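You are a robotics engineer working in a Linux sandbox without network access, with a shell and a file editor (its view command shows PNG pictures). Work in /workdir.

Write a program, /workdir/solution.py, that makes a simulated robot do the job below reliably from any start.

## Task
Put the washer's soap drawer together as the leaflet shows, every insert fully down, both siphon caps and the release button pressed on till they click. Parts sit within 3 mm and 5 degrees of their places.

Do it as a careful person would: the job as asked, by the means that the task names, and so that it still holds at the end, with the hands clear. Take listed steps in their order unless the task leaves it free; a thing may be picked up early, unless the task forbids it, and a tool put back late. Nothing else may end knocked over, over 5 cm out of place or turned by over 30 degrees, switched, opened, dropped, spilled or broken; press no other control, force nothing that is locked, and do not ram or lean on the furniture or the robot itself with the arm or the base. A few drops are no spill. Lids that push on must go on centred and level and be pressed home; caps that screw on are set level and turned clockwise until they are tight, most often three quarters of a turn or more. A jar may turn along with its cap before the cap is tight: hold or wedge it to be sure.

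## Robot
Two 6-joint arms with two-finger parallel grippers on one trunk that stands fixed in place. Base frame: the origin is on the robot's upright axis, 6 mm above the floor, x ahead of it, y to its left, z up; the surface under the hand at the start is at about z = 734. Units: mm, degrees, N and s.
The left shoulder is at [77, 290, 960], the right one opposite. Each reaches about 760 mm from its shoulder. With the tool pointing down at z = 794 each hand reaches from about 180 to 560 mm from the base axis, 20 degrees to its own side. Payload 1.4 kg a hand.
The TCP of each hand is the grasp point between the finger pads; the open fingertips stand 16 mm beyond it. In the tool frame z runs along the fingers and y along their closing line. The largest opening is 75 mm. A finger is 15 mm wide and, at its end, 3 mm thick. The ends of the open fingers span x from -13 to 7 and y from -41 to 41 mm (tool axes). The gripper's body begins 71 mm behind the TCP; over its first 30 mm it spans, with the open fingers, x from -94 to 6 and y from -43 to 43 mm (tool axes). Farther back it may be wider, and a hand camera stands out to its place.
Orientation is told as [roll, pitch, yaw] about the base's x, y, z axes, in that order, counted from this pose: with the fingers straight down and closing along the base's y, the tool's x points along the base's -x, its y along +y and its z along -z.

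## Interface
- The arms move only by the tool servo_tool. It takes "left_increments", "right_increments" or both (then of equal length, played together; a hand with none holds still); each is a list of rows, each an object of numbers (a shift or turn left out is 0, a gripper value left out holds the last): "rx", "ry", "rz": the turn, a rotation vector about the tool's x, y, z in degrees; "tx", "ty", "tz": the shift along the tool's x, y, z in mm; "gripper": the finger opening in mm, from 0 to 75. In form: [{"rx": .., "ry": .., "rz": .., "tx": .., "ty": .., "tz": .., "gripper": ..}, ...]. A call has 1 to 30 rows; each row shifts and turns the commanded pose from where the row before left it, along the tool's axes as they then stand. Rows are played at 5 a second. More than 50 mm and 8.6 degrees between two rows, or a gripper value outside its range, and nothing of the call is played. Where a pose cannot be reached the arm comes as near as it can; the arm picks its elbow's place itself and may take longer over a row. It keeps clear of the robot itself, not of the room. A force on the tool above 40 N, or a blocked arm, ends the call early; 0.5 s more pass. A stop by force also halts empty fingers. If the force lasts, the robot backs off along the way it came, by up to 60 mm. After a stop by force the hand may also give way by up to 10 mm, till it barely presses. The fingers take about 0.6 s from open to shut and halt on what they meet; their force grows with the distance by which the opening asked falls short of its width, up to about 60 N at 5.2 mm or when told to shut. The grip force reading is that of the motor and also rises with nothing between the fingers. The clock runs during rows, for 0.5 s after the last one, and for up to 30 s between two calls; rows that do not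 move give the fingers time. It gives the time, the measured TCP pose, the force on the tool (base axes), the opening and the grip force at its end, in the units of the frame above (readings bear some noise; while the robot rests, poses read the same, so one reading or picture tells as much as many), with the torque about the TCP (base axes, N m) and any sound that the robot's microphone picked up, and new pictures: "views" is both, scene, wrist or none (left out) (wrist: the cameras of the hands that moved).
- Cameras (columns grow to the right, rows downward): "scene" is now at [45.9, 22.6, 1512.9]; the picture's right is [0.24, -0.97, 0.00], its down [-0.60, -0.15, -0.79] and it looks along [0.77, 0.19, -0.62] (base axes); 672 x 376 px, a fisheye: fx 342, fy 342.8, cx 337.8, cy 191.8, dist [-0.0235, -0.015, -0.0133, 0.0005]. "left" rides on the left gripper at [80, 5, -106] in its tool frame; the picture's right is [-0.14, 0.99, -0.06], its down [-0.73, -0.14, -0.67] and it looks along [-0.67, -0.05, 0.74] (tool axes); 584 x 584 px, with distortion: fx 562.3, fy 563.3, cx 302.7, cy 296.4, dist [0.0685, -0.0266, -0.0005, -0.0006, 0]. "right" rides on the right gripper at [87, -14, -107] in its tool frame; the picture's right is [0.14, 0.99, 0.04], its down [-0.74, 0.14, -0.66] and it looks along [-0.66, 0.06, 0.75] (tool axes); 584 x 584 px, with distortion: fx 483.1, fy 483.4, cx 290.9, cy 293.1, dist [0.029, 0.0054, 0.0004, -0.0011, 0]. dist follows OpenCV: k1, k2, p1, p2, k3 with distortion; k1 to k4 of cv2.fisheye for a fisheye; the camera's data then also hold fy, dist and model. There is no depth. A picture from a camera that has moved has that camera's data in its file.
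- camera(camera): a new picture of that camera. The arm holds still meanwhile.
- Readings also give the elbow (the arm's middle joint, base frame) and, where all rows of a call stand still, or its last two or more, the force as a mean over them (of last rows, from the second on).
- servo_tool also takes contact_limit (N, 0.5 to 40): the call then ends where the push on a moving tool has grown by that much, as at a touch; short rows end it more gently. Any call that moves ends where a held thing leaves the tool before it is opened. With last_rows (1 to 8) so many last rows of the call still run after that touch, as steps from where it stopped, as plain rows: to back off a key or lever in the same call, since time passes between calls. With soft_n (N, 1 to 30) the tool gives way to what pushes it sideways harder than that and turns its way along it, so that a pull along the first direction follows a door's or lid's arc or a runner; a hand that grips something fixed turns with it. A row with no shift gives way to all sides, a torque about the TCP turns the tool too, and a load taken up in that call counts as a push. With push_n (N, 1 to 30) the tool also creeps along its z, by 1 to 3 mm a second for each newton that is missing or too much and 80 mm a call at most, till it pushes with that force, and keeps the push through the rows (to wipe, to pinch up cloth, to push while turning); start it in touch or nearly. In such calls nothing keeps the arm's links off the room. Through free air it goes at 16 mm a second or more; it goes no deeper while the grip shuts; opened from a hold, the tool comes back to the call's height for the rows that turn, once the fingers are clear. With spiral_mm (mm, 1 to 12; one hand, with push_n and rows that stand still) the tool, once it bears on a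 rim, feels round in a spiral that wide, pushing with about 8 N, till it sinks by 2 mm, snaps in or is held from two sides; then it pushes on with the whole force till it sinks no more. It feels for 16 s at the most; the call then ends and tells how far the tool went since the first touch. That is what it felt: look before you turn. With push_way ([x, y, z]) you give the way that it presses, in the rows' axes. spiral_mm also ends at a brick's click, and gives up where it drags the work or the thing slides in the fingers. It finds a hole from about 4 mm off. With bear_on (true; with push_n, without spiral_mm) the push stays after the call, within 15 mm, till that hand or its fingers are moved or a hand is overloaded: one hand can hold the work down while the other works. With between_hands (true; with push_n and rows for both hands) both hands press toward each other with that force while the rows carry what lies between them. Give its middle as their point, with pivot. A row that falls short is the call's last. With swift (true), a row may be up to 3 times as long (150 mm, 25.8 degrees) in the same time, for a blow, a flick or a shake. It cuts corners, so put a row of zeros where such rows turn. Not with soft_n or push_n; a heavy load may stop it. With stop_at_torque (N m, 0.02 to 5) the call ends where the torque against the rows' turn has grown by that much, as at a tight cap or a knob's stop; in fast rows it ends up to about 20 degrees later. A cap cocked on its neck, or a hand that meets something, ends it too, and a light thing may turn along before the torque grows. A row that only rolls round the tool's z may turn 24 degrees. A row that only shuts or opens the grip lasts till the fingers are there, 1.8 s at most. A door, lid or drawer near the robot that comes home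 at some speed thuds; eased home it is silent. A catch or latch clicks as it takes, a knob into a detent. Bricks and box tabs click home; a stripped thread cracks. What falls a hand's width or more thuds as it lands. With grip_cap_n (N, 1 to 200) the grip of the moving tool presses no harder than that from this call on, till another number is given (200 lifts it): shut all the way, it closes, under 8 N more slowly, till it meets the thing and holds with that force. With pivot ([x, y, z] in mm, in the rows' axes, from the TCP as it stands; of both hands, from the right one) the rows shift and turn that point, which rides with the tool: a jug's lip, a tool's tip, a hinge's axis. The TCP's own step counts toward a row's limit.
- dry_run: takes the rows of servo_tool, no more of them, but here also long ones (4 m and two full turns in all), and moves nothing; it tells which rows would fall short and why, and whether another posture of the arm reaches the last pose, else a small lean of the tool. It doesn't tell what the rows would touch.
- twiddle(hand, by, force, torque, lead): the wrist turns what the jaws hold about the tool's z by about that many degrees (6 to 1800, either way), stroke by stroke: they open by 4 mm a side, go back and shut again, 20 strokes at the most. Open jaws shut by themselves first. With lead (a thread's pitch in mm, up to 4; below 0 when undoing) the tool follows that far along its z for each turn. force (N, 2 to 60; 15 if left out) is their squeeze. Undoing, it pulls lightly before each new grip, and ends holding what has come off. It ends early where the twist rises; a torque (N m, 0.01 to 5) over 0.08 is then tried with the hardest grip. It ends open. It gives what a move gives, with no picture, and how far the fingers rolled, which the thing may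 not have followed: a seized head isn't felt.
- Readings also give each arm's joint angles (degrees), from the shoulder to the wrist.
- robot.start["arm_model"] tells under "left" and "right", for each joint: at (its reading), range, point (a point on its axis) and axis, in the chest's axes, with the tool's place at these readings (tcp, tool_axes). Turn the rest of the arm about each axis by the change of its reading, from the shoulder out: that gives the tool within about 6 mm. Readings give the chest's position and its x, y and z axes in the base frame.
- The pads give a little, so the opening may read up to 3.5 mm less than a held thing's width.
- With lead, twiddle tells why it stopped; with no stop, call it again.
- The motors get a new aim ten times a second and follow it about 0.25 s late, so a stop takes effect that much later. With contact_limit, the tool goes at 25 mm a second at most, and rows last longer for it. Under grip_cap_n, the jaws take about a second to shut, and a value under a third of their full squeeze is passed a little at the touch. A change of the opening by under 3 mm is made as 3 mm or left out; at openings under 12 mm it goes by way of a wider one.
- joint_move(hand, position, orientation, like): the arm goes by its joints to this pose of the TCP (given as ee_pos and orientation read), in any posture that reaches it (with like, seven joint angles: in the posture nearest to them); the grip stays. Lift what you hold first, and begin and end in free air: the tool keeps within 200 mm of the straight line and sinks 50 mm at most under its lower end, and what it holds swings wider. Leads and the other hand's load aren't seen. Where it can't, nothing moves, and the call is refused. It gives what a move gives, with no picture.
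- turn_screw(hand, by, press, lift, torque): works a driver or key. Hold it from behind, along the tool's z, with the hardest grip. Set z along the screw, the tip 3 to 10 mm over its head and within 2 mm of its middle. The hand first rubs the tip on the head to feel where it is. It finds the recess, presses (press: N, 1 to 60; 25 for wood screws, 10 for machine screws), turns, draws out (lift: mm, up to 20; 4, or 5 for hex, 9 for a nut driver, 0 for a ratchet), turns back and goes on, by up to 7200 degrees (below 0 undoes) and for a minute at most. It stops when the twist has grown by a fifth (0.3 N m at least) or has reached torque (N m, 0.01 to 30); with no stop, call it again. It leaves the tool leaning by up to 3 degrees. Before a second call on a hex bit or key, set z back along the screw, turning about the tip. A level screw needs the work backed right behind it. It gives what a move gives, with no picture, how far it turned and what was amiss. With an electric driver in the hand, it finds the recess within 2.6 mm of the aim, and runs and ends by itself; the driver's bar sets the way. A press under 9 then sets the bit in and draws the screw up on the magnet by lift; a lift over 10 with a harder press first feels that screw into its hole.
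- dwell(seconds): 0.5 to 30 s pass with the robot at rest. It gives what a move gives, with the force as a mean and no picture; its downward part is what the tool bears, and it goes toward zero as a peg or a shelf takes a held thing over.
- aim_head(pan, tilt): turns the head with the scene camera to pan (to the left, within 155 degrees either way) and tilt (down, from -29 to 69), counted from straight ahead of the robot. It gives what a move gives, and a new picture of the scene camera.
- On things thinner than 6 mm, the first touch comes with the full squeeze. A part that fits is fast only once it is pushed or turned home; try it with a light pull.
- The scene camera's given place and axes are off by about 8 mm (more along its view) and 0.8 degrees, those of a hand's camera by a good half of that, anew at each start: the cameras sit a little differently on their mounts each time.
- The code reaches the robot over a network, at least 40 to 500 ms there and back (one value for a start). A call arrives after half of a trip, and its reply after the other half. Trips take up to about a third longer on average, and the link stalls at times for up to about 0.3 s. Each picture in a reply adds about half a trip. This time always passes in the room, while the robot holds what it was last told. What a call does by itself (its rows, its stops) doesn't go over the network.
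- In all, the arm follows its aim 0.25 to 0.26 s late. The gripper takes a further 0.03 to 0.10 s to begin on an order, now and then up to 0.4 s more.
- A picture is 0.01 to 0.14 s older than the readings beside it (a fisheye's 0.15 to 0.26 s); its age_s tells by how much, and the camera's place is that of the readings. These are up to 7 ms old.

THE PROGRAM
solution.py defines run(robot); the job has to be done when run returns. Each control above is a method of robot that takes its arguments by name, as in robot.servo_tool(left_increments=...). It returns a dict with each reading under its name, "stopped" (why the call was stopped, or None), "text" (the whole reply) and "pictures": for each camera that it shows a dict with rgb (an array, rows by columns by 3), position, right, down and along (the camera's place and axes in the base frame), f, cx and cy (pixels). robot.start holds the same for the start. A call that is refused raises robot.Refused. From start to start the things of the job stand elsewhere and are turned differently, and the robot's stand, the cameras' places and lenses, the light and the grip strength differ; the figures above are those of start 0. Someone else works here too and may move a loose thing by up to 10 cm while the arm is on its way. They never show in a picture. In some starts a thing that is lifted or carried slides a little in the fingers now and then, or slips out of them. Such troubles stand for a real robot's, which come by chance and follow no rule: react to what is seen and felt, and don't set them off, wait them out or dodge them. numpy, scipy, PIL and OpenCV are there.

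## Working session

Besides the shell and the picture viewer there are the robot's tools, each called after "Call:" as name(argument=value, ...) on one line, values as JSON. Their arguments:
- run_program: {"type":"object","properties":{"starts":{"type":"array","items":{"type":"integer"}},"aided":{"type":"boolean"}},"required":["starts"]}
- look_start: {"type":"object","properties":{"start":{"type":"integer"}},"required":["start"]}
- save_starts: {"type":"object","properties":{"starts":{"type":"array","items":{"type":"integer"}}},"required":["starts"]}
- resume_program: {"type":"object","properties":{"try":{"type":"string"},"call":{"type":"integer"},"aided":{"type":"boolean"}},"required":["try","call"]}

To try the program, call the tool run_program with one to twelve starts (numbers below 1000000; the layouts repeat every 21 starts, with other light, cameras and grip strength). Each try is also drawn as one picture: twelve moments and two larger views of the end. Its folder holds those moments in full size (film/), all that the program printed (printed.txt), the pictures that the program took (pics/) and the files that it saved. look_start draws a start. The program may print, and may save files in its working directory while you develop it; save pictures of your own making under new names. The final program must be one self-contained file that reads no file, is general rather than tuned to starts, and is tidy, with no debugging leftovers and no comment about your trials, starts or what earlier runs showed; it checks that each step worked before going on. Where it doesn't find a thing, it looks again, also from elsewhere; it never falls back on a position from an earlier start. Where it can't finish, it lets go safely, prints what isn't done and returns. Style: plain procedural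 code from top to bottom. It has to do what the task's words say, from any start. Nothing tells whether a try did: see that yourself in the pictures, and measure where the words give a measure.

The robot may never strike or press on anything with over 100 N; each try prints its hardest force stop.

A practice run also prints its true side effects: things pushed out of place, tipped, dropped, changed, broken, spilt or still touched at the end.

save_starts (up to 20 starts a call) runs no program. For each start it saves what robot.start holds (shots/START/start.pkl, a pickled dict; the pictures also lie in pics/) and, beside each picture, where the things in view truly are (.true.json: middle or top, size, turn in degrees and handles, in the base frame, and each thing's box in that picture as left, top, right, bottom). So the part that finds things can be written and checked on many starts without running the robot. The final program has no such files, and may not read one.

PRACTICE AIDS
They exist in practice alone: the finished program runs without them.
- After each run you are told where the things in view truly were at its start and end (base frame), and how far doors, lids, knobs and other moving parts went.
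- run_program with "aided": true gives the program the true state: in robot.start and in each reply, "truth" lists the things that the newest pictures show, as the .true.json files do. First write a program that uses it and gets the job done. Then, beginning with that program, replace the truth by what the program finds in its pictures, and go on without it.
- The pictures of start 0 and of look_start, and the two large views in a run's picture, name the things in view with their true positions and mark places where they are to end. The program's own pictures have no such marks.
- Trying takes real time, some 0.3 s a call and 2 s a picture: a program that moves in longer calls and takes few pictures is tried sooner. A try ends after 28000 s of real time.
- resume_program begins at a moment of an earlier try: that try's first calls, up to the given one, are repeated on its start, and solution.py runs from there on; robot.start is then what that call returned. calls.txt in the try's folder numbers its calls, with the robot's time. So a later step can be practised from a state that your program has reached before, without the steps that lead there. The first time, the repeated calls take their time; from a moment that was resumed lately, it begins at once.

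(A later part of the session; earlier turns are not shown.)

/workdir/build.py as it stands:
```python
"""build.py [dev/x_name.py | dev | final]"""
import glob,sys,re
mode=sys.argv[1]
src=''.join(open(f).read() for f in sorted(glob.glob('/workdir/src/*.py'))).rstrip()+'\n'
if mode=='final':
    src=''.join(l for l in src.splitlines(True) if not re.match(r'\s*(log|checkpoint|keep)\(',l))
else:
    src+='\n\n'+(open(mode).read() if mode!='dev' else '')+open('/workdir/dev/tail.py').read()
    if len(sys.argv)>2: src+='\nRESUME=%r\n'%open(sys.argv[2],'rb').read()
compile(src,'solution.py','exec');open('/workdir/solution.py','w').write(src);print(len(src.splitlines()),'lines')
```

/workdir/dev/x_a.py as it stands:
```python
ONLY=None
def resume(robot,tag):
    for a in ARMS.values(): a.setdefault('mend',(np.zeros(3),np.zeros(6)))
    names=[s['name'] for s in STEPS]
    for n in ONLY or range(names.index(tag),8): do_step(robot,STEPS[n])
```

View /tmp/m.png

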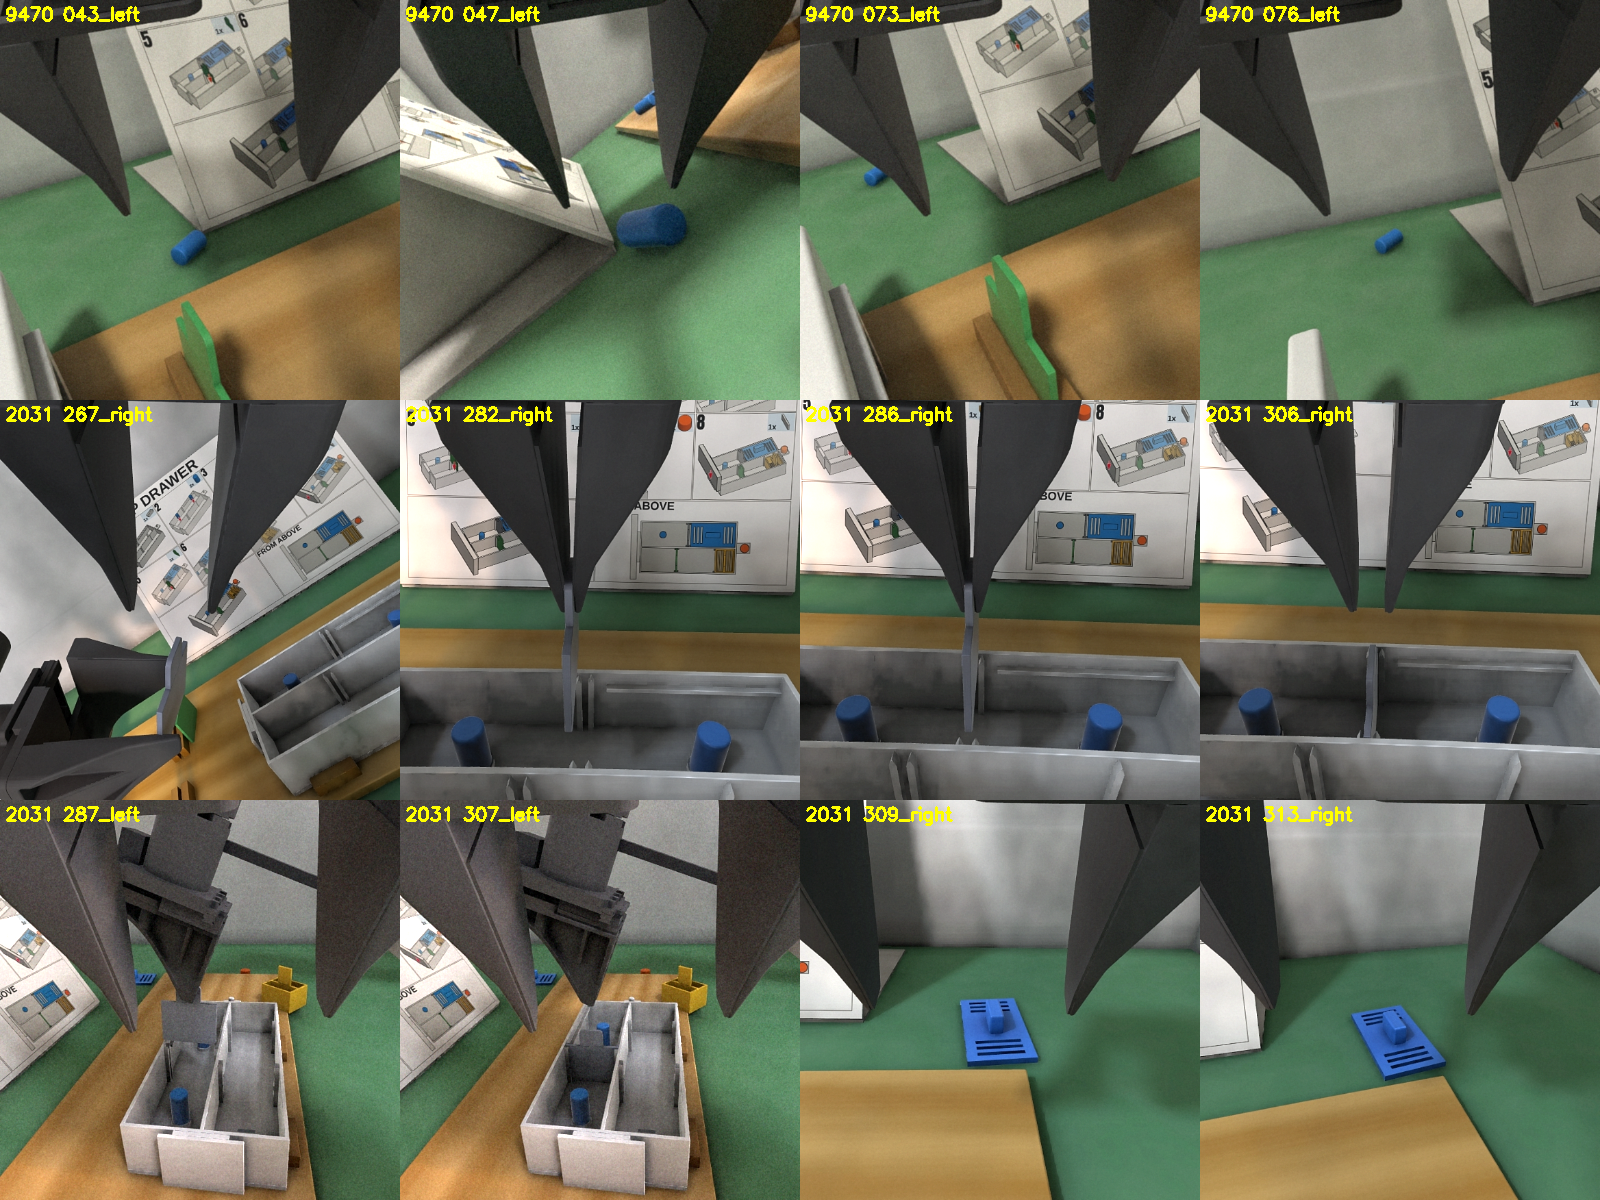

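```bash
cd /workdir && cat src/d_plan.py; sed -n '36,101p' src/c_things.py; cat dev/tail.py | head -80; python build.py dev/x_a.py
```

```text
# ---------------------------------------------------------------------------
# Planning: the room that an arm needs, and which grips lead to a part's place
# ---------------------------------------------------------------------------
PINCH = np.array([0.5, 0.0, 9.5])
FINGERTIP = 16.0
WIDE_OPEN = 75.0
OVER_DRAWER = 64.0
STAND_OFF = pose(-60 * Z)
SPARES = (26, 18, 12, 8)
FINGER_BALLS = np.array([(x, r, z, r) for z, r, row in (
    (14, 2, (4.5, -0.5, -5.5)), (8, 2.7, (4, -3.5, -11)), (1, 3.3, (3, -4, -11, -18)), (-7, 4.2, (2, -7, -15, -23)),
    (-17, 6, (0, -10, -20, -30)), (-29, 8.5, (-2, -14, -26, -38)), (-45, 12, (-6, -26, -48)),
    (-58, 13, (-7, -32, -60, -82))) for x in row])
HAND_BALLS = np.array([(x, y, -82, 17) for x in (-10, -44, -78) for y in (-31, 0, 31)]
                      + [(-44, 0, -118, 33), (-44, 0, -166, 48), (20, 0, -115, 12), (50, 0, -115, 12)])
TRUNK = make_shape([(-150, 160, -520, 520, 0, 860), (-150, 110, -380, 380, 0, 1010)], spacing=300)
HANDY_SPOTS = ((330, 0), (340, -140), (340, 140), (380, -300), (380, 300))
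GRIP_ANGLES = np.arange(0, 360, 5)
REGRIP_COST = {"cap": 3, "button": 3, "grille": 3, "strainer": 3, "panel": 6, "divider": 10, "gate": 10}

ARMS = {hand: {} for hand in HANDS}
WORLD = {"parts": [], "views": [], "sightings": [], "tints": {}, "sounds": []}


def hand_balls(hand, gap):
    """Balls (x, y, z, radius) that fill a hand, in its tool frame, the fingertips first."""
    fingers = FINGER_BALLS + (0, gap / 2, 0, 0)
    both = np.stack([fingers, fingers * (1, -1, 1, 1)], 1).reshape(-1, 4)
    return np.vstack([both, HAND_BALLS, np.r_[apply(ARMS[hand]["mount"], (0, 0, -8)), 21]])


def placed_balls(tools, balls):
    centres = balls[..., :3] @ np.swapaxes(tools[..., :3, :3], -1, -2) + tools[..., None, :3, 3]
    return np.concatenate([centres, np.broadcast_to(balls[..., 3:], centres.shape[:-1] + (1,))], -1)


def arm_balls(hand, q, gap=WIDE_OPEN):
    """Balls that fill a whole arm with what it holds, in the base frame."""
    heading = turn(Z * q[0])
    shoulder = ARM_BASE[hand] + heading @ (20, 0, 0)
    elbow = shoulder + heading @ turn(Y * q[1]) @ (0, 0, 264)
    wrist = elbow + heading @ turn(Y * (q[1] + q[2] - 90)) @ (245, 0, 60)
    balls = hand_balls(hand, gap)
    held = ARMS[hand].get("held")
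    if held:
        points = KINDS[held["kind"]]["shape"]["points"]
        points = apply(held["in_hand"], points[::len(points) // 40 + 1])
        balls = np.vstack([balls, np.c_[points, np.ones(len(points))]])
    return np.vstack([placed_balls(forward(hand, q), balls), np.c_[np.linspace(wrist, elbow, 6), np.full(6, 48)]])


def box_distance(boxes, points):
    distance = FAR
    for box in boxes:
        beyond = np.maximum(box[::2] - points, points - box[1::2])
        distance = np.minimum(distance, norm(np.maximum(beyond, 0), axis=-1) + np.minimum(beyond.max(-1), 0))
    return distance


def clearances(balls, obstacles):
    """The free space round each ball, counted up to 40 mm. Obstacles are pairs of shape and pose."""
    free = np.full(balls.shape[:-1], 40.0)
    for shape, place in obstacles:
        boxes = np.vstack([shape["boxes"]] + [(x - r, x + r, y - r, y + r, a, b) for x, y, r, a, b in shape["rounds"]])
        corners = apply(place, shape["points"])
        reach = balls[..., 3:] + 40
        near = ((balls[..., :3] + reach > corners.min(0)) & (balls[..., :3] - reach < corners.max(0))).all(-1)
        distance = box_distance(boxes, apply(inv(place), balls[near][:, :3])) - balls[near][:, 3]
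        free[near] = np.minimum(free[near], distance)
    return free


def ball_gap(some, others):
    return (norm(some[:, None, :3] - others[:, :3], axis=-1) - some[:, None, 3] - others[:, 3]).min()


def others_than(part):
    return [other for other in WORLD["parts"] if other is not part and other["pose"] is not None]


def shapes_besides(part=None):
    return [(KINDS[other["kind"]]["shape"], other["pose"]) for other in others_than(part)]


def things_besides(part):
    return [(DRAWER, WORLD["drawer"]), (FIXTURES, WORLD["board"])] + shapes_besides(part)


def screens_for(part):
    """What may hide a part."""
    return things_besides(part) + [(BOARD, WORLD["board"])]


def obstacles_besides(part=None):
    """All that stands about, except the given part, what the hands hold and the foot of the leaflet's stand."""
    return things_besides(part) + [(LEAFLET, WORLD["leaflet"] @ pose(30 * Z)), (TRUNK, np.eye(4))]


def ground_height(points):
    local = apply(inv(WORLD["board"]), points)[..., :2]
    on_board = ((local > BOARD_BOX[0:4:2]) & (local < BOARD_BOX[1:4:2])).all(-1)
    in_drawer = (np.abs(apply(inv(WORLD["drawer"]), points)[..., :2]) < DRAWER_BOXES[0][1:4:2]).all(-1)
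    return WORLD["board"][2, 3] - BOARD_THICKNESS * ~on_board + DRAWER_BOXES[0][5] * in_drawer


def resting(shape, point, rotation):
    """The pose of a shape that rests on the ground with its middle over the point."""
    points = shape["points"] @ rotation.T
    position = point - (points.min(0) + points.max(0)) / 2
    position[2] = ground_height(point) - points[:, 2].min()
    return pose(position, rotation)


def posture_cost(hand, tools):
    """How awkward tool poses are for an arm; infinite where it cannot take them."""
    q = np.nan_to_num(inverse(hand, tools), nan=999.0)
    room = np.minimum(q - ARMS[hand]["offsets"] - JOINT_LOW, JOINT_HIGH - q + ARMS[hand]["offsets"]).min(-1)
    bend = np.minimum(q[..., 2], q[..., 2] - ARMS[hand]["offsets"][2])
    centres = [WRIST_IN_TOOL, (-44, 0, -82), PINCH, ARMS[hand]["mount"][:3, 3]]
    wary = placed_balls(tools, np.c_[centres, (85, 90, 20, 48)])
    to_trunk = box_distance(TRUNK["boxes"], wary[..., :3]) - wary[..., 3]
    cost = ((np.maximum(12 - room, 0) / 6) ** 2 + (np.maximum(60 - bend, 0) / 14) ** 2 + (q[..., 4] / 60) ** 2
            + (np.maximum(q[..., 2] - 125, 0) / 15) ** 2 + np.maximum(50 - to_trunk[..., 2], 0) / 5)
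    off_trunk = (to_trunk > 0).all(-1) & (wary[..., 0, 0] > 240)
    return np.where((room > 3) & (bend > 32) & (q[..., 2] < 138) & off_trunk, cost, np.inf)


def grip_table(hand, kind):
    """All grips of a kind of part: tool poses in the part's frame, their widths and their costs."""
    tables = KINDS[kind].setdefault("tables", {})
    if hand not in tables:
        tools, widths, costs = [], [], []
        for point, closing, width, reluctance in KINDS[kind]["grips"]:
            for y in (closing, -closing):
                for angle in GRIP_ANGLES:
                    z = turn(y * angle) @ (X if closing[2] else -Z)
                    tools.append(pose(point, np.array([np.cross(y, z), y, z]).T) @ pose(-PINCH))
                    widths.append(width)
                    costs.append(reluctance)
        balls = placed_balls(np.array(tools), np.array([hand_balls(hand, width + 3) for width in widths]))
        shapes = [KINDS[kind]["shape"], *KINDS[kind].get("keep off", ())]
        free = clearances(balls, [(shape, np.eye(4)) for shape in shapes]).min(-1)
        tables[hand] = np.array(tools), np.array(widths, float), np.where(free > 1, costs, np.inf)
    return tables[hand]


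def straddling(tools, spare):
    """Where tools stand while their fingers are so much wider than the part. If the closing line slopes, the lower
    finger goes no deeper than it will be when shut, and stands back so that it rolls nothing away under the upper."""
    across, result = unit(tools[..., :3, 1] * (1, 1, 0)), tools.copy()
    result[..., :3, 3] += spare / 2 * np.abs(tools[..., 2:3, 1]) * Z - 13 * tools[..., 2:3, 1] * across
    return result


def room_cost(hand, tools, gaps, obstacles):
    """How cramped tool poses are; infinite where the hand would touch something. Fingertips may touch the ground.
    A thin plate outside the drawer falls at the least touch, so it gets a wide berth."""
    shapes = {gap: hand_balls(hand, gap) for gap in set(gaps)}
    balls = placed_balls(tools, np.array([shapes[gap] for gap in gaps]))
    above = clearances(balls, [(GROUND, WORLD["board"])]) + 8 * (np.arange(balls.shape[1]) < 20)
    free = np.minimum(clearances(balls, obstacles), above).min(-1)
    plates = [(shape, place) for shape, place in obstacles
              if (shape is DIVIDER or shape is GATE) and norm((place - WORLD["drawer"])[:3, 3]) > 2 * LANE]
    berth = clearances(balls, plates).min(-1)
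    cost = (np.maximum(8 - free, 0) / 3) ** 2 + np.maximum(25 - free, 0) / 50 + (np.maximum(22 - berth, 0) / 7) ** 2
    return np.where(free > 1.5, cost, np.inf)


def grip_costs(hand, kind, places, obstacles, height, spare, tilt_weight):
    """Costs (places by grips) of holding a part at these places, coming from so high above
    with the fingers so much wider than the part."""
    (grips, widths, own_costs), costs = grip_table(hand, kind), []
    for batch in batches(places, 16):
        tools = batch[:, None] @ grips
        tilt, slope = np.degrees(np.arccos(np.clip(-tools[..., 2, 2], -1, 1))), np.abs(tools[..., 2, 1])
        cost = own_costs + tilt_weight * (tilt / 30) ** 2 + 200 / spare * slope ** 2 + 60 * slope ** 4
        cost[(tilt > 62) | (slope > 0.68)] = np.inf
        for above in (0, height):
            live = np.isfinite(cost)
            cost[live] += 0.5 * posture_cost(hand, pose(Z * above) @ tools[live])
        live = np.isfinite(cost)
        if live.any():
            gaps = np.minimum(np.broadcast_to(widths, cost.shape)[live] + spare, WIDE_OPEN)
            cost[live] += room_cost(hand, straddling(tools[live], spare), gaps, obstacles)
        costs.append(cost)
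    return np.vstack(costs)


def stops_for(part, rests):
    """Level places with room round them for setting a part down: for each, all poses that look the same."""
    kind = KINDS[part["kind"]]
    corner = np.array([180.0, -520.0, 0.0])
    grid = corner + 10 * np.moveaxis(np.indices((50, 105, 1)), 0, -1)[:, :, 0]
    grid[..., 2] = heights = ground_height(grid)
    balls = np.stack([np.concatenate([grid + height * Z, np.full((50, 105, 1), 20)], -1) for height in (8, 35, 60)])
    step = ndimage.maximum_filter(heights, 3) > ndimage.minimum_filter(heights, 3)
    room = np.minimum(clearances(balls, obstacles_besides(part)).min(0) + 20,
                      25 * ndimage.distance_transform_edt(~step))
    about_middle = kind["shape"]["points"] - kind["shape"]["middle"]
    middles, stops = grid[10:40, 10:95].reshape(-1, 3), []
    for rest in rests:
        standing = abs(rest[2, 2]) > 0.9
        for yaw in ALL_TURNS[:24 // len(kind["alike"])] if standing else ALL_TURNS:
            rotation = yaw[:3, :3] @ rest
            footprint = np.unique(np.round(about_middle @ rotation[:2].T / 10), axis=0)
            cells = np.round((middles - corner)[:, None, :2] / 10 + footprint).astype(int)
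            free = room[cells[..., 0], cells[..., 1]].min(1)
            merit = 3 * free - 1000 * (free < 20)
            for index in {np.argmax(merit - norm(middles[:, :2] - spot, axis=1)) for spot in HANDY_SPOTS}:
                stops.append(resting(kind["shape"], middles[index], rotation)
                             @ np.array(kind["alike"] if standing or len(kind["alike"]) < 3 else HALF_TURNS))
    return stops


def levelled(kind, place):
    """A round part's pose, spun about its axis till its y is level."""
    if kind not in ROUND_KINDS:
        return place
    return place @ pose(rotation=turn(Z * np.degrees(np.arctan2(place[2, 1], place[2, 0]))))


def plan_taking(part):
    """Poses in which a part may be thought to lie, and the costs (hands by spares by poses by grips) of taking it so.
    Shutting fingers bring a part into line, so one that rolls may be taken askew and one that is far off leaning."""
    kind, place, widths = part["kind"], levelled(part["kind"], part["pose"]), grip_table("left", part["kind"])[1]
    pivot, spins, starts, costs = apply(place, KINDS[kind]["shape"]["middle"]), KINDS[kind]["alike"], [], []
    if kind in ROUND_KINDS and abs(place[2, 2]) < 0.3:
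        spins, skews = FINE_TURNS, [(angle * Z, abs(angle) / 3.5) for angle in (0, -14, 14, -28, 28)]
    else:
        pivot, skews = apply(place, KINDS[kind]["grips"][0][0]), [(-angle * Y, angle) for angle in (0, 7, 14)]
    for skew, reluctance in skews:
        if all(reluctance + 2 < some.min() for some in costs):
            starts.append(nudged(place, np.r_[0, 0, 0, skew], pivot) @ spins)
            costs.append(np.array([[grip_costs(hand, kind, starts[-1], obstacles_besides(part), 30, spare, 0.3)
                                    + reluctance + (14 / max(spare - reluctance, 1)) ** 2 - 0.29
                                    for spare in SPARES] for hand in HANDS]))
    costs = np.concatenate(costs, 2)
    for hand, grip in part.get("bad grips", ()):
        costs[HANDS.index(hand), :, :, widths == widths[grip]] += 0.7
    return np.vstack(starts), costs


def plan_regrips(part, onward, targets, aside):
    """Lower the costs (hands by grips) of going on with a part where setting it down and taking it anew is cheaper,
    and note those places in the targets. A part that is only put aside is done with when it is far from here."""
    kind, grips = part["kind"], grip_table("left", part["kind"])[0]
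    stops = stops_for(part, KINDS[kind]["rests"] if kind in ROUND_KINDS else [UPRIGHT])
    places, stop_of = np.vstack(stops), np.repeat(np.arange(len(stops)), [len(stop) for stop in stops])
    picking = np.array([grip_costs(hand, kind, places, obstacles_besides(part), 30, 20, 0.3) for hand in HANDS])
    # A stout part rights itself when it is let go leaning a little.
    leans = np.arange(-2, 3) if kind in (*ROUND_KINDS, "strainer") else np.zeros(1, int)
    by_angle = np.arange(len(grips)).reshape(-1, len(GRIP_ANGLES))
    neighbours = np.array([np.roll(by_angle, -lean, -1).ravel() for lean in leans])
    putting = np.array([picking[..., some] + 0.25 * lean ** 2 for lean, some in zip(leans, neighbours)])
    for _ in range(1 if aside else 4):
        from_stop = np.where([aside and norm((stop[0] - part["pose"])[:2, 3]) > 150 for stop in stops], 0.0, np.inf)
        np.minimum.at(from_stop, stop_of, (picking + onward[:, None]).min((0, 2)))
        by_stop = putting.min(0) + from_stop[stop_of][:, None] + REGRIP_COST[kind]
        for h, g in np.argwhere(by_stop.min(1) < onward - 1e-6):
            best = by_stop[h, :, g].argmin()
            leaning = grips[neighbours[putting[:, h, best, g].argmin(), g]]
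            onward[h, g], targets[h, g] = by_stop[h, best, g], places[best] @ leaning @ inv(grips[g])


def plan_hand_over(kind, taking, onward):
    """The cheapest way to pass a part from hand to hand in the air, for the costs (hands by grips) of taking it
    and of going on with it: that cost, the first hand's index, both grips and the part's pose."""
    grips, widths, _ = grip_table("left", kind)
    meetings = np.array([pose((400, 0, WORLD["board"][2, 3] + 190), rotation) @ pose(-KINDS[kind]["shape"]["middle"])
                         for rotation in Rotation.random(1500, 0).as_matrix()])
    best = np.inf, 0, 0, 0, None
    for h, hands in enumerate((HANDS, HANDS[::-1])):
        choices = [], []
        for hand, costs, ways in zip(hands, (taking[h], onward[1 - h]), choices):
            some = np.arange(0, len(costs), 3) + costs.reshape(-1, 3).argmin(1)
            for g in some[np.argsort(costs[some])[:30]]:
                tools = meetings @ grips[g]
                cost = costs[g] + (posture_cost(hand, tools) + posture_cost(hand, tools @ STAND_OFF)) / 2
                ways.append((g, np.where(tools[:, 2, 2] < 0, cost, np.inf),
                             placed_balls(grips[g], hand_balls(hand, min(widths[g] + 20, WIDE_OPEN)))))
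        for first, first_cost, first_balls in choices[0]:
            for second, second_cost, second_balls in choices[1]:
                fingers = ball_gap(first_balls, second_balls)
                bodies = ball_gap(first_balls[first_balls[:, 3] > 10], second_balls[second_balls[:, 3] > 10])
                cost = first_cost + second_cost + (max(20 - fingers, 0) / 6) ** 2 + (max(70 - bodies, 0) / 15) ** 2
                if cost.min() < best[0] and fingers > 5:
                    best = cost.min(), h, first, second, meetings[cost.argmin()]
    return best


def plan_move(part, step):
    """The first move on the cheapest way of a part to its seat (without a step: out of the way): the hand, the grip,
    the fingers' opening, the part's pose for that grip and where it goes, or the move of the hand that it is passed to.
    None if there is no way."""
    kind, obstacles = part["kind"], obstacles_besides(part)
    alike, grips, widths = np.array(KINDS[kind]["alike"]), *grip_table("left", kind)[:2]
    starts, taking = plan_taking(part)
    if not np.isfinite(taking).any():
        return None
    direct, targets = np.full((2, len(grips)), np.inf), np.zeros((2, len(grips), 4, 4))
    if step:
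        seats, rise = WORLD["drawer"] @ pose(step["seat"]) @ alike, OVER_DRAWER - step["seat"][2]
        seating = np.array([grip_costs(hand, kind, pose(4 * Z) @ seats, obstacles, rise, 7, 1.5) for hand in HANDS])
        tips_below = (placed_balls(grips, FINGER_BALLS) @ (0, 0, 1, -1)).min(-1) < 0
        direct, targets = np.where(tips_below, np.inf, seating.min(1)), seats[seating.argmin(1)]
    least, onward = taking.min((1, 2)), direct.copy()
    if (least + direct).min() > REGRIP_COST[kind] + 1:
        plan_regrips(part, onward, targets, not step)

    def move(h, g, start, spare):
        return {"hand": HANDS[h], "grip": g, "opening": min(widths[g] + spare, WIDE_OPEN), "start": start,
                "target": targets[h, g], "final": onward[h, g] == direct[h, g]}

    cost, (h, g), passed_on = (least + onward).min(), np.unravel_index((least + onward).argmin(), least.shape), None
    if cost > 2 * MAKESHIFT and kind not in ROUND_KINDS:
        passing = plan_hand_over(kind, least, onward)
        if passing[0] < cost + MAKESHIFT:
            cost, h, g = passing[:3]
            passed_on = move(1 - h, *passing[3:], SPARES[0])
    spare, start = np.unravel_index(taking[h, :, :, g].argmin(), taking.shape[1:3])
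    log("  plan cost", cost)
    return dict(move(h, g, starts[start], SPARES[spare]), passed_on=passed_on) if np.isfinite(cost) else None



CAP = make_shape(rounds=[(0, 0, 8, 0, 28)], rings=[(4.75, 0)], spacing=1.2, bevel=0.25)
BUTTON = make_shape(rounds=[(0, 0, 10, 0, 14)], rings=[(4.0, 0)], spacing=1.2, bevel=0.5)
DIVIDER, GATE = (make_shape([(-1.5, 1.5, -27.25, 27.25, 0, height), (-1.5, 1.5, -12, 12, height, 62)],
                            spacing=1.5, bevel=0.18) for height in (44, 38))
STRAINER = make_shape([(-21.8, 21.8, -27.25, 27.25, 0, 2), (-21.8, -18.8, -27.25, 27.25, 2, 36),
                       (18.8, 21.8, -27.25, 27.25, 2, 36), (-2, 2, -24.25, 24.25, 32, 36), (-2, 2, -12, 12, 36, 62)]
                      + mirrored([(-18.8, 18.8, 24.25, 27.25, 2, 36)]), bevel=0.45)
GRILLE = make_shape([(-16, 16, -6, 6, 5, 23)] + mirrored([(-50.5, 50.5, 19, 27.25, 0, 5)])
                    + [(x0, x1, -19, 19, 0, 5) for x0, x1 in
                       ((-50.5, -44), (-40, -36), (-32, -28), (-24, 24), (28, 32), (36, 40), (44, 50.5))])
PANEL = make_shape([(-14, 0, -75, 75, 0, 66), (0, 7, -35, 35, 48, 53), (-14.1, -14, -45.7, 45.7, 7.1, 29.9)]
                   + mirrored([(0, 7, 30.8, 35, 0, 48), (4, 7, 22, 30.8, 0, 48)]), bevel=0.75)

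HALF_TURNS = [pose(rotation=turn(Z * a)) for a in (0, 180)]
FINE_TURNS = [pose(rotation=turn(Z * a)) for a in range(0, 360, 5)]
ALL_TURNS = FINE_TURNS[::3]
UPRIGHT, ON_SIDE, UPSIDE_DOWN = np.eye(3), turn(Y * 90), turn(Y * 180)
BORE = shift_grid(3, 1), [6.5 * way[:3, 0] for way in ALL_TURNS], Z, 0.75
PULL_FIELD = ([(-14, y, z) for y in (-40, -10, 0, 10, 40) for z in (14, 19, 24)],
              [(-14, y, 35) for y in (-10, 0, 10)] + [(-14, y, z) for y in (-52, 52) for z in (14, 24)], X, 0.86)
MAKESHIFT = 12

# alike: turns that leave the part the same. rests: how it can lie on the table.
# grips: (point, closing direction, width, reluctance) of the ways to take it. keep off: what a finger could catch on.
# mark: what tells its two sides apart: dark points, light points, the way into them, their ratio, the turn-over.
KINDS = {
    "cap": {"shape": CAP, "colour": "blue", "alike": ALL_TURNS, "rests": [ON_SIDE, UPRIGHT, UPSIDE_DOWN],
            "grips": [((0, 0, 19), Y, 16, 0), ((0, 0, 11), Y, 16, 0.6), ((0, 0, 14), Z, 28, 1.5),
                      ((4.5, 0, 14), Z, 28, 5)],
            "mark": (*BORE, pose(28 * Z, UPSIDE_DOWN))},
    "button": {"shape": BUTTON, "colour": "orange", "alike": ALL_TURNS, "rests": [UPRIGHT, ON_SIDE, UPSIDE_DOWN],
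               "grips": [((0, 0, 8.5), Y, 20, 0), ((0, 0, 5.5), Y, 20, 0.3), ((0, 0, 7), Z, 14, 1.5),
                         ((5, 0, 7), Z, 14, 5)],
               "mark": (*BORE, pose(14 * Z, UPSIDE_DOWN))},
    "divider": {"shape": DIVIDER, "colour": "grey", "alike": HALF_TURNS, "rests": [UPRIGHT, ON_SIDE],
                "grips": [((0, 0, 52), X, 3, 0), ((0, 0, 20), Y, 54.5, MAKESHIFT)]},
    "grille": {"shape": GRILLE, "colour": "blue", "alike": HALF_TURNS, "rests": [UPRIGHT, UPSIDE_DOWN],
               "grips": [((0, 0, 16), Y, 12, 0), ((0, 0, 16), X, 32, 1), ((4, 0, 19), Y, 12, 3),
                         ((0, 0, 2.5), Y, 54.5, MAKESHIFT)]},
    "strainer": {"shape": STRAINER, "colour": "yellow", "alike": HALF_TURNS, "rests": [UPRIGHT, ON_SIDE, turn(X * 90)],
                 "grips": [((0, 0, 51), X, 4, 0), ((0, 0, 16), X, 43.6, MAKESHIFT), ((0, 0, 16), Y, 54.5, MAKESHIFT)]},
    "panel": {"shape": PANEL, "colour": "grey", "alike": HALF_TURNS[:1], "rests": [UPRIGHT, ON_SIDE, turn(Y * -90)],
              "grips": ([((-7, y, 63.2), X, 14, abs(y) / 16) for y in (0, 25, -25, 50, -50)]
                        + [((-7, y, 64.8), X, 14, abs(y) / 16 + 0.2) for y in (0, 25, -25)]
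                        + [((-7, y, 33), Z, 66, MAKESHIFT) for y in (40, -40)]),
              "keep off": [make_shape([(0, 7, -35, 35, 48, 54.3)])],
              "mark": (*PULL_FIELD, pose(-14 * X, turn(Z * 180)))},
}
KINDS["gate"] = dict(KINDS["divider"], shape=GATE, colour="green")
ROUND_KINDS = ("cap", "button")

# The leaflet's steps in their order. seat: the part's place in the drawer. mouth: the height at which its underside
# first meets the drawer. It is offered with a tilt over the landing spot, so that its lowest corner enters first,
# and is then pushed towards one guide after the other till it has sunk in so far.
STEPS = [dict(zip(("name", "kind", "seat", "mouth", "tilt", "landing", "guides", "sunk", "snaps"), row)) for row in (
    ("first siphon cap", "cap", (-58, LANE, 7.8), 30.5, (0, 0, 0), (0, 0), [(0, 0)], 4, True),
    ("second siphon cap", "cap", (65, LANE, 7.8), 30.5, (0, 0, 0), (0, 0), [(0, 0)], 4, True),
    ("divider", "divider", (0, LANE, 3.7), 48, (3, 0, 0), (0, 2), [(0, -1.5)], 6, False),
    ("grille", "grille", (56, LANE, 40.2), 48, (3, 1, -0.3), (-1, 2), [(1, -1.5)], 4.5, False),
    ("liquid gate", "gate", (-25, -LANE, 3.7), 48, (3, 0, 0), (0, 2), [(0, -1.5)], 6, False),
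    ("strainer", "strainer", (84.5, -LANE, 3), 48, (3, 3, 0), (-1, 2), [(1.5, -1.5)], 6, False),
    ("release button", "button", (128, 0, 36.5), 45.5, (0, 0, 0), (0, 0), [(0, 0)], 3, True),
    ("front panel", "panel", (-117.5, 0, 0.8), 48, (5, 0, 0.4), (-2.8, -12), [(1.5, -12), (4, 3), (0, 2)], 7, False))]



import pickle,time,faulthandler,traceback,zlib
np.set_printoptions(precision=1,suppress=True,linewidth=200)
RESUME=None;DEV={'calls':0,'pics':0,'t':0,'replies':[],'kept':[],'wait':0}
def log(*a):
    print('%d/%d'%(DEV['calls'],DEV['pics']),*[round(float(x),2) if isinstance(x,(float,np.floating)) else x for x in a],file=DEV['log'],flush=True)
def slim(x):
    if isinstance(x,dict) and 'raw' in x:
        return {k:(('z',zlib.compress(v.tobytes()),v.shape) if k=='range' else v) for k,v in x.items() if k not in('gx','gy','raw','rgb','maps','blur','colours','ballot')}
    if isinstance(x,(list,tuple)): return type(x)(slim(y) for y in x)
    return x
def keep(tag,*a):
    DEV['kept'].append(pickle.loads(pickle.dumps((tag,DEV['calls'])+tuple(slim(x) for x in a))))
def checkpoint(tag):
    log('checkpoint',tag)
    pickle.dump((tag,ARMS,{k:slim(v) for k,v in WORLD.items()}),open('state_%04d.pkl'%DEV['calls'],'wb'))
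_make_view=make_view
def make_view(picture):
    return dict(_make_view(picture),pic=picture.get('pic',0))
class Proxy:
    def __init__(s,r): s.r=r;s.start=r.start;s.Refused=r.Refused
    def __getattr__(s,name):
        def call(**kw):
            faulthandler.dump_traceback_later(400,exit=True,file=DEV['log'])
            if DEV['calls']>3500 or time.time()-DEV["t0"]>7000: raise SystemError('budget')
            t=time.time();DEV['calls']+=1;r=getattr(s.r,name)(**kw);DEV['wait']+=time.time()-t
            for p in r.get('pictures',{}).values(): DEV['pics']+=1;p['pic']=DEV['pics']
            DEV['t']=r.get('time_s',DEV['t'])
            DEV['replies'].append((name,{h:ARMS[h].get('aim') for h in HANDS},[k for k in kw],{k:v for k,v in r.items() if k not in('pictures',)}))
            snd=[l for l in r.get('text','').splitlines() if 'sound' in l.lower() or 'heard' in l.lower()]
            if r.get('stopped') or snd: log('!!',r.get('stopped'),snd)
            return r
        return call
_run=run
def run(robot):
    DEV.update(log=open('log.txt','w'),t0=time.time())
    faulthandler.dump_traceback_later(400,exit=True,file=DEV['log'])
    try:
        if RESUME:
            tag,a,w=pickle.loads(RESUME);w['views']=[];WORLD.update(w)
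            for h in HANDS: ARMS[h].update(a[h])
            resume(Proxy(robot),tag)
        else: _run(Proxy(robot))
    except Exception: print(traceback.format_exc()[-900:])
    finally:
        faulthandler.cancel_dump_traceback_later()
        pickle.dump(DEV['replies'],open('replies.pkl','wb'));pickle.dump(DEV['kept'],open('kept.pkl','wb'))
        print('calls %d pics %d sim %.0f real %.0f wait %.0f mem %d'%(DEV['calls'],DEV['pics'],DEV['t'],time.time()-DEV['t0'],DEV['wait'],__import__('resource').getrusage(0).ru_maxrss/1000))
2341 lines
```

Call:
run_program(starts=[2031,9470], aided=true)

```text
start 2031: the program ran to its end; ended at 963 s after 534 calls; force stops 0; side effects: none; picture: runs/051_start2031/film.png
truly, at the start (base frame, mm): grey divider middle [475.0, 125.0, 783.0], turned 76.0 degrees; green liquid gate middle [601.0, 81.0, 783.0], turned 77.0 degrees; yellow strainer middle [436.0, -326.0, 783.0], turned 50.0 degrees; blue grille middle [681.0, -434.0, 762.0], turned 1.0 degrees; front panel middle [556.0, 224.0, 785.0], turned 88.0 degrees; blue siphon cap middle [613.0, -138.0, 760.0], turned 179.0 degrees; blue siphon cap middle [684.0, -380.0, 748.0], turned -3.0 degrees; orange release button middle [504.0, -484.0, 747.0], turned -30.0 degrees
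truly, at the end (base frame, mm): grey divider middle [540.0, -116.0, 787.0], turned 90.0 degrees; yellow strainer middle [482.0, -202.0, 787.0], turned 90.0 degrees; blue grille middle [541.0, -173.0, 803.0], turned 90.0 degrees; front panel middle [510.0, 4.0, 786.0], turned -90.0 degrees; blue siphon cap middle [540.0, -58.0, 774.0], turned 35.0 degrees
The soap drawer is put together.
calls 534 pics 113 sim 963 real 1009 wait 803 mem 243

start 9470: the program ran to its end; ended at 983 s after 512 calls; force stops 0; side effects: none; picture: runs/051_start9470/film.png
truly, at the start (base frame, mm): grey divider middle [468.0, 116.0, 792.0], turned 101.0 degrees; green liquid gate middle [560.0, 136.0, 792.0], turned 92.0 degrees; yellow strainer middle [382.0, -417.0, 785.0], turned 126.0 degrees; blue grille middle [549.0, -414.0, 772.0], turned 105.0 degrees; front panel middle [563.0, 199.0, 794.0], turned -81.0 degrees; blue siphon cap middle [691.0, 96.0, 757.0], turned -148.0 degrees; blue siphon cap middle [615.0, -258.0, 769.0], turned 131.0 degrees; orange release button middle [395.0, -220.0, 756.0], turned 180.0 degrees; soap drawer middle [488.0, -98.0, 785.0], turned -88.0 degrees; drawer work board middle [527.0, -85.0, 762.0], turned -88.0 degrees
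truly, at the end (base frame, mm): grey divider middle [517.0, -85.0, 796.0], turned 92.0 degrees; green liquid gate middle [457.0, -63.0, 796.0], turned 92.0 degrees; yellow strainer middle [461.0, -172.0, 796.0], turned 92.0 degrees; blue grille middle [519.0, -142.0, 812.0], turned -88.0 degrees; front panel middle [482.0, 34.0, 795.0], turned -88.0 degrees; blue siphon cap middle [514.0, -28.0, 783.0], turned 111.0 degrees; orange release button middle [492.0, -214.0, 804.0], turned 80.0 degrees
The soap drawer is put together.
calls 512 pics 99 sim 983 real 993 wait 829 mem 243
```

```bash
cd /workdir; grep -v "  end\|spot\|tour\|registered" runs/051_start9470/log.txt | sed -n 1,42p | cut -c1-190; echo ......; grep -n "plan cost\|^[0-9/]* move\|take \|gripped\|sloping\|descend\|inspect\|trouble\|Trouble\|checkpoint" runs/051_start2031/log.txt | head -50 | cut -c1-190
```

```text
29/13 checkpoint first siphon cap
31/14 inspect cap 0.68 [ 0.6 -0.8 -0.   0.   0.  -0.1]
31/14   plan cost 27.42
31/14 PLAN first siphon cap cap left False False 42.0 [-38, 35] [696.6  85.5 756.1] [340.  138.1 748.2]
32/14   before sync [-12.5  73.6  43.8  23.2 -35.3 -73.5]
33/14   after sync [-12.5  73.7  44.5  22.7 -35.4 -73.5]
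34/15 take cap 0.62 98 [ 0.5 -0.4  1.   0.1  0.   0.3]
36/15   descend [ 2.  -1.4  8.1] 3.12
46/15   sloping 1 [-5.   1.6  6.3] -1.06 [-8.4  2.9  4. ]
47/15   sloping 2 [-0.9  2.2  6.9] 2.79 [-3.7  0.5  2.6]
48/15 gripped 13.5 [ 1.9  2.7  8.3  1.2 -2.1  0.6]
50/15 lift [ 2.8  0.  -1.7]
52/15   before sync [-47.8  55.5  82.2  70.3  21.4 -38.6]
53/15   after sync [-47.9  55.4  82.4  70.1  21.4 -38.6]
54/16 in hand 1 0.6 53 [ 4.6  0.   9.6 -0.   0.2 -0. ]
56/16 down [-0.3 -0.8  2.3  0.  -0.2  0.1] [-2.1  2.8  4.4]
60/16 checkpoint first siphon cap
62/17 inspect cap 0.78 [ 1.1 -4.5 -0.  -0.  -0.   3.8]
62/17   plan cost 1.88
62/17 PLAN first siphon cap cap right True False 42.0 [-25, -25] [340.8 134.7 748.1] [518.7 -25.3 767.9]
64/17   before sync [57.4 48.9 77.4 30.9 -1.4 -4.7]
65/17   after sync [57.4 48.9 77.4 30.7 -1.4 -4.7]
66/18 take cap 0.0 99 [ 0.  0.  0. -0.  0.  0.]
66/18 TROUBLE the cap is not where it should be
66/18 checkpoint first siphon cap
69/19 overview [ 1.  -1.2  0.1 -0.2]
73/21 inspect cap 0.78 [ 0.7  0.1 -0.3 -0.  -0.  -1.5]
75/22 inspect cap 0.79 [ 0.3  0.2 -0.4 -0.  -0.   0.7]
75/22   plan cost 3.1
75/22 PLAN first siphon cap cap left True False 42.0 [-30, -30] [349.8 210.1 747.3] [518.7 -25.3 767.9]
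76/22   before sync [-26.7  20.9 123.1  39.2  28.8  93. ]
77/22   after sync [-26.7  20.9 123.1  39.2  28.8  92.9]
78/23 take cap 0.72 99 [ 0.8 -0.2  0.  -0.  -0.   3.2]
80/23   descend [ 1.3 -0.7  0.4] 0
86/23 gripped 14.9 [ 1.3 -0.   0.4 -0.3 -0.  -0.3]
88/23 lift [-0.8 -0.1 -3.2]
90/23   before sync [-37.7  53.5  57.5  42.2  12.1  22.1]
91/23   after sync [-37.7  53.8  57.3  42.3  12.   21.8]
94/25   drawer left 0.61 782 [ 0.2 -1.4  0.5 -0.1 -0.   0. ]
94/25   drawer right 0.63 1611 [-1.2  2.4  0.   0.1  0.2  0.1]
94/25 in hand 2 0.66 89 [ 0.6  0.  -1.5 -0.   1.2  0. ]
96/25 lined up [ 0.7 -0.8  0.  -0.2 -1.3 -0. ] [ 1.   1.4  9.  -0.6 -0.3  0. ]
......
45:29/13 checkpoint first siphon cap
47:31/14 inspect cap 0.71 [ 0.3  0.4 -0.2 -0.  -0.  -0.9]
49:31/14   plan cost 15.44
54:36/15   descend [ 0.5 -1.4  2.5] 0.35
55:39/15 gripped 27.4 [ 1.1 -0.6  3.2  0.2 -0.2  0.1]
62:51/16 checkpoint first siphon cap
64:53/17 inspect cap 0.76 [ 2.3  1.6  0.  -0.   0.   1. ]
66:53/17   plan cost 8.2
71:56/18 take cap 0.61 97 [ 0.2  0.3  0.5 -0.1 -0.   0.3]
72:58/18   descend [-3.3 -1.7  2.1] 0
73:65/18 gripped 14.9 [1.  1.  1.6 0.7 0.4 0. ]
80:77/19 checkpoint first siphon cap
82:79/20 inspect cap 0.73 [-1.8  3.4 -0.1 -0.  -0.  -4.4]
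84:79/20   plan cost 1.96
89:82/21 take cap 0.6 98 [ 0.4 -0.6 -0.1 -0.   0.   4.3]
90:85/21   descend [-1.1 -0.5 -0.8] 0
91:87/21 gripped 14.8 [-1.1 -0.2 -0.4 -0.   0.1  0.1]
117:116/25 checkpoint second siphon cap
119:118/26 inspect cap 0.61 [ 0.8 -2.6  0.5 -0.   0.  -2.2]
121:118/26   plan cost 42.21
126:121/27 take cap 0.54 54 [ 0.   0.9 -0.1  0.   0.   3. ]
127:128/27   descend [0.9 1.6 4. ] 0.31
128:137/27 gripped 29.0 [ 2.5  2.   1.2 -0.8 -0.4  0.5]
135:152/28 checkpoint second siphon cap
137:154/29 inspect cap 0.74 [ 3.2  0.3  0.2 -0.   0.  -2.9]
139:154/29   plan cost 7.28
144:157/30 take cap 0.61 97 [ 0.7  0.1  0.7 -0.   0.  -0.7]
145:159/30   descend [-1.3  0.5  1.4] 0
146:162/30 gripped 14.8 [-0.5  0.9  2.7 -0.1 -0.4 -0. ]
153:175/31 checkpoint second siphon cap
155:177/32 inspect cap 0.72 [ 0.5  5.   0.  -0.  -0.  -2.4]
157:177/32   plan cost 1.44
162:180/33 take cap 0.75 98 [-2.3  0.3 -0.1 -0.  -0.1  2.2]
163:181/33   descend [-2.6  0.9 -2.2] 0
164:185/33 gripped 14.8 [ 3.   2.3  2.4 -0.  -1.5  0.4]
187:212/37 checkpoint divider
189:214/38 inspect divider 0.79 [ 0.7 -0.3  0.   0.1  0.1  0.1]
190:214/38   plan cost 6.79
195:217/39 take divider 0.28 142 [ 4.9 -5.3  1.7 -0.   0.  -5.8]
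197:217/39 checkpoint divider
211:226/43 inspect divider 0.3 [ 2.2  3.5  0.4 -1.  -3.5  4.5]
216:228/44 inspect divider 0.38 [ -32.3   -3.3  -29.1  -17.7  -10.4 -169.2]
221:230/45 inspect divider 0.34 [ 0.7  5.1 -0.9 -0.  -0.1 -0.3]
250:244/52 inspect divider 0.28 [ 49.9  63.4   9.4  12.6 -26.4 -94.9]
255:246/53 inspect divider 0.32 [ 1.6 -0.3  0.8 -0.6  6.  -5.4]
260:248/54 inspect divider 0.26 [-12.7   3.9 -10.7   0.6 -10.5  -5.4]
265:252/56 inspect divider 0.74 [ 0.3  1.  -1.1 -1.8  1.9 -1. ]
267:254/57 inspect divider 0.75 [ 0.1 -0.4 -0.5  0.2 -0.   0.2]
268:254/57   plan cost 2.97
273:258/58 take divider 0.76 234 [ 0.9 -0.1  0.1  0.6 -1.7  1.2]
```

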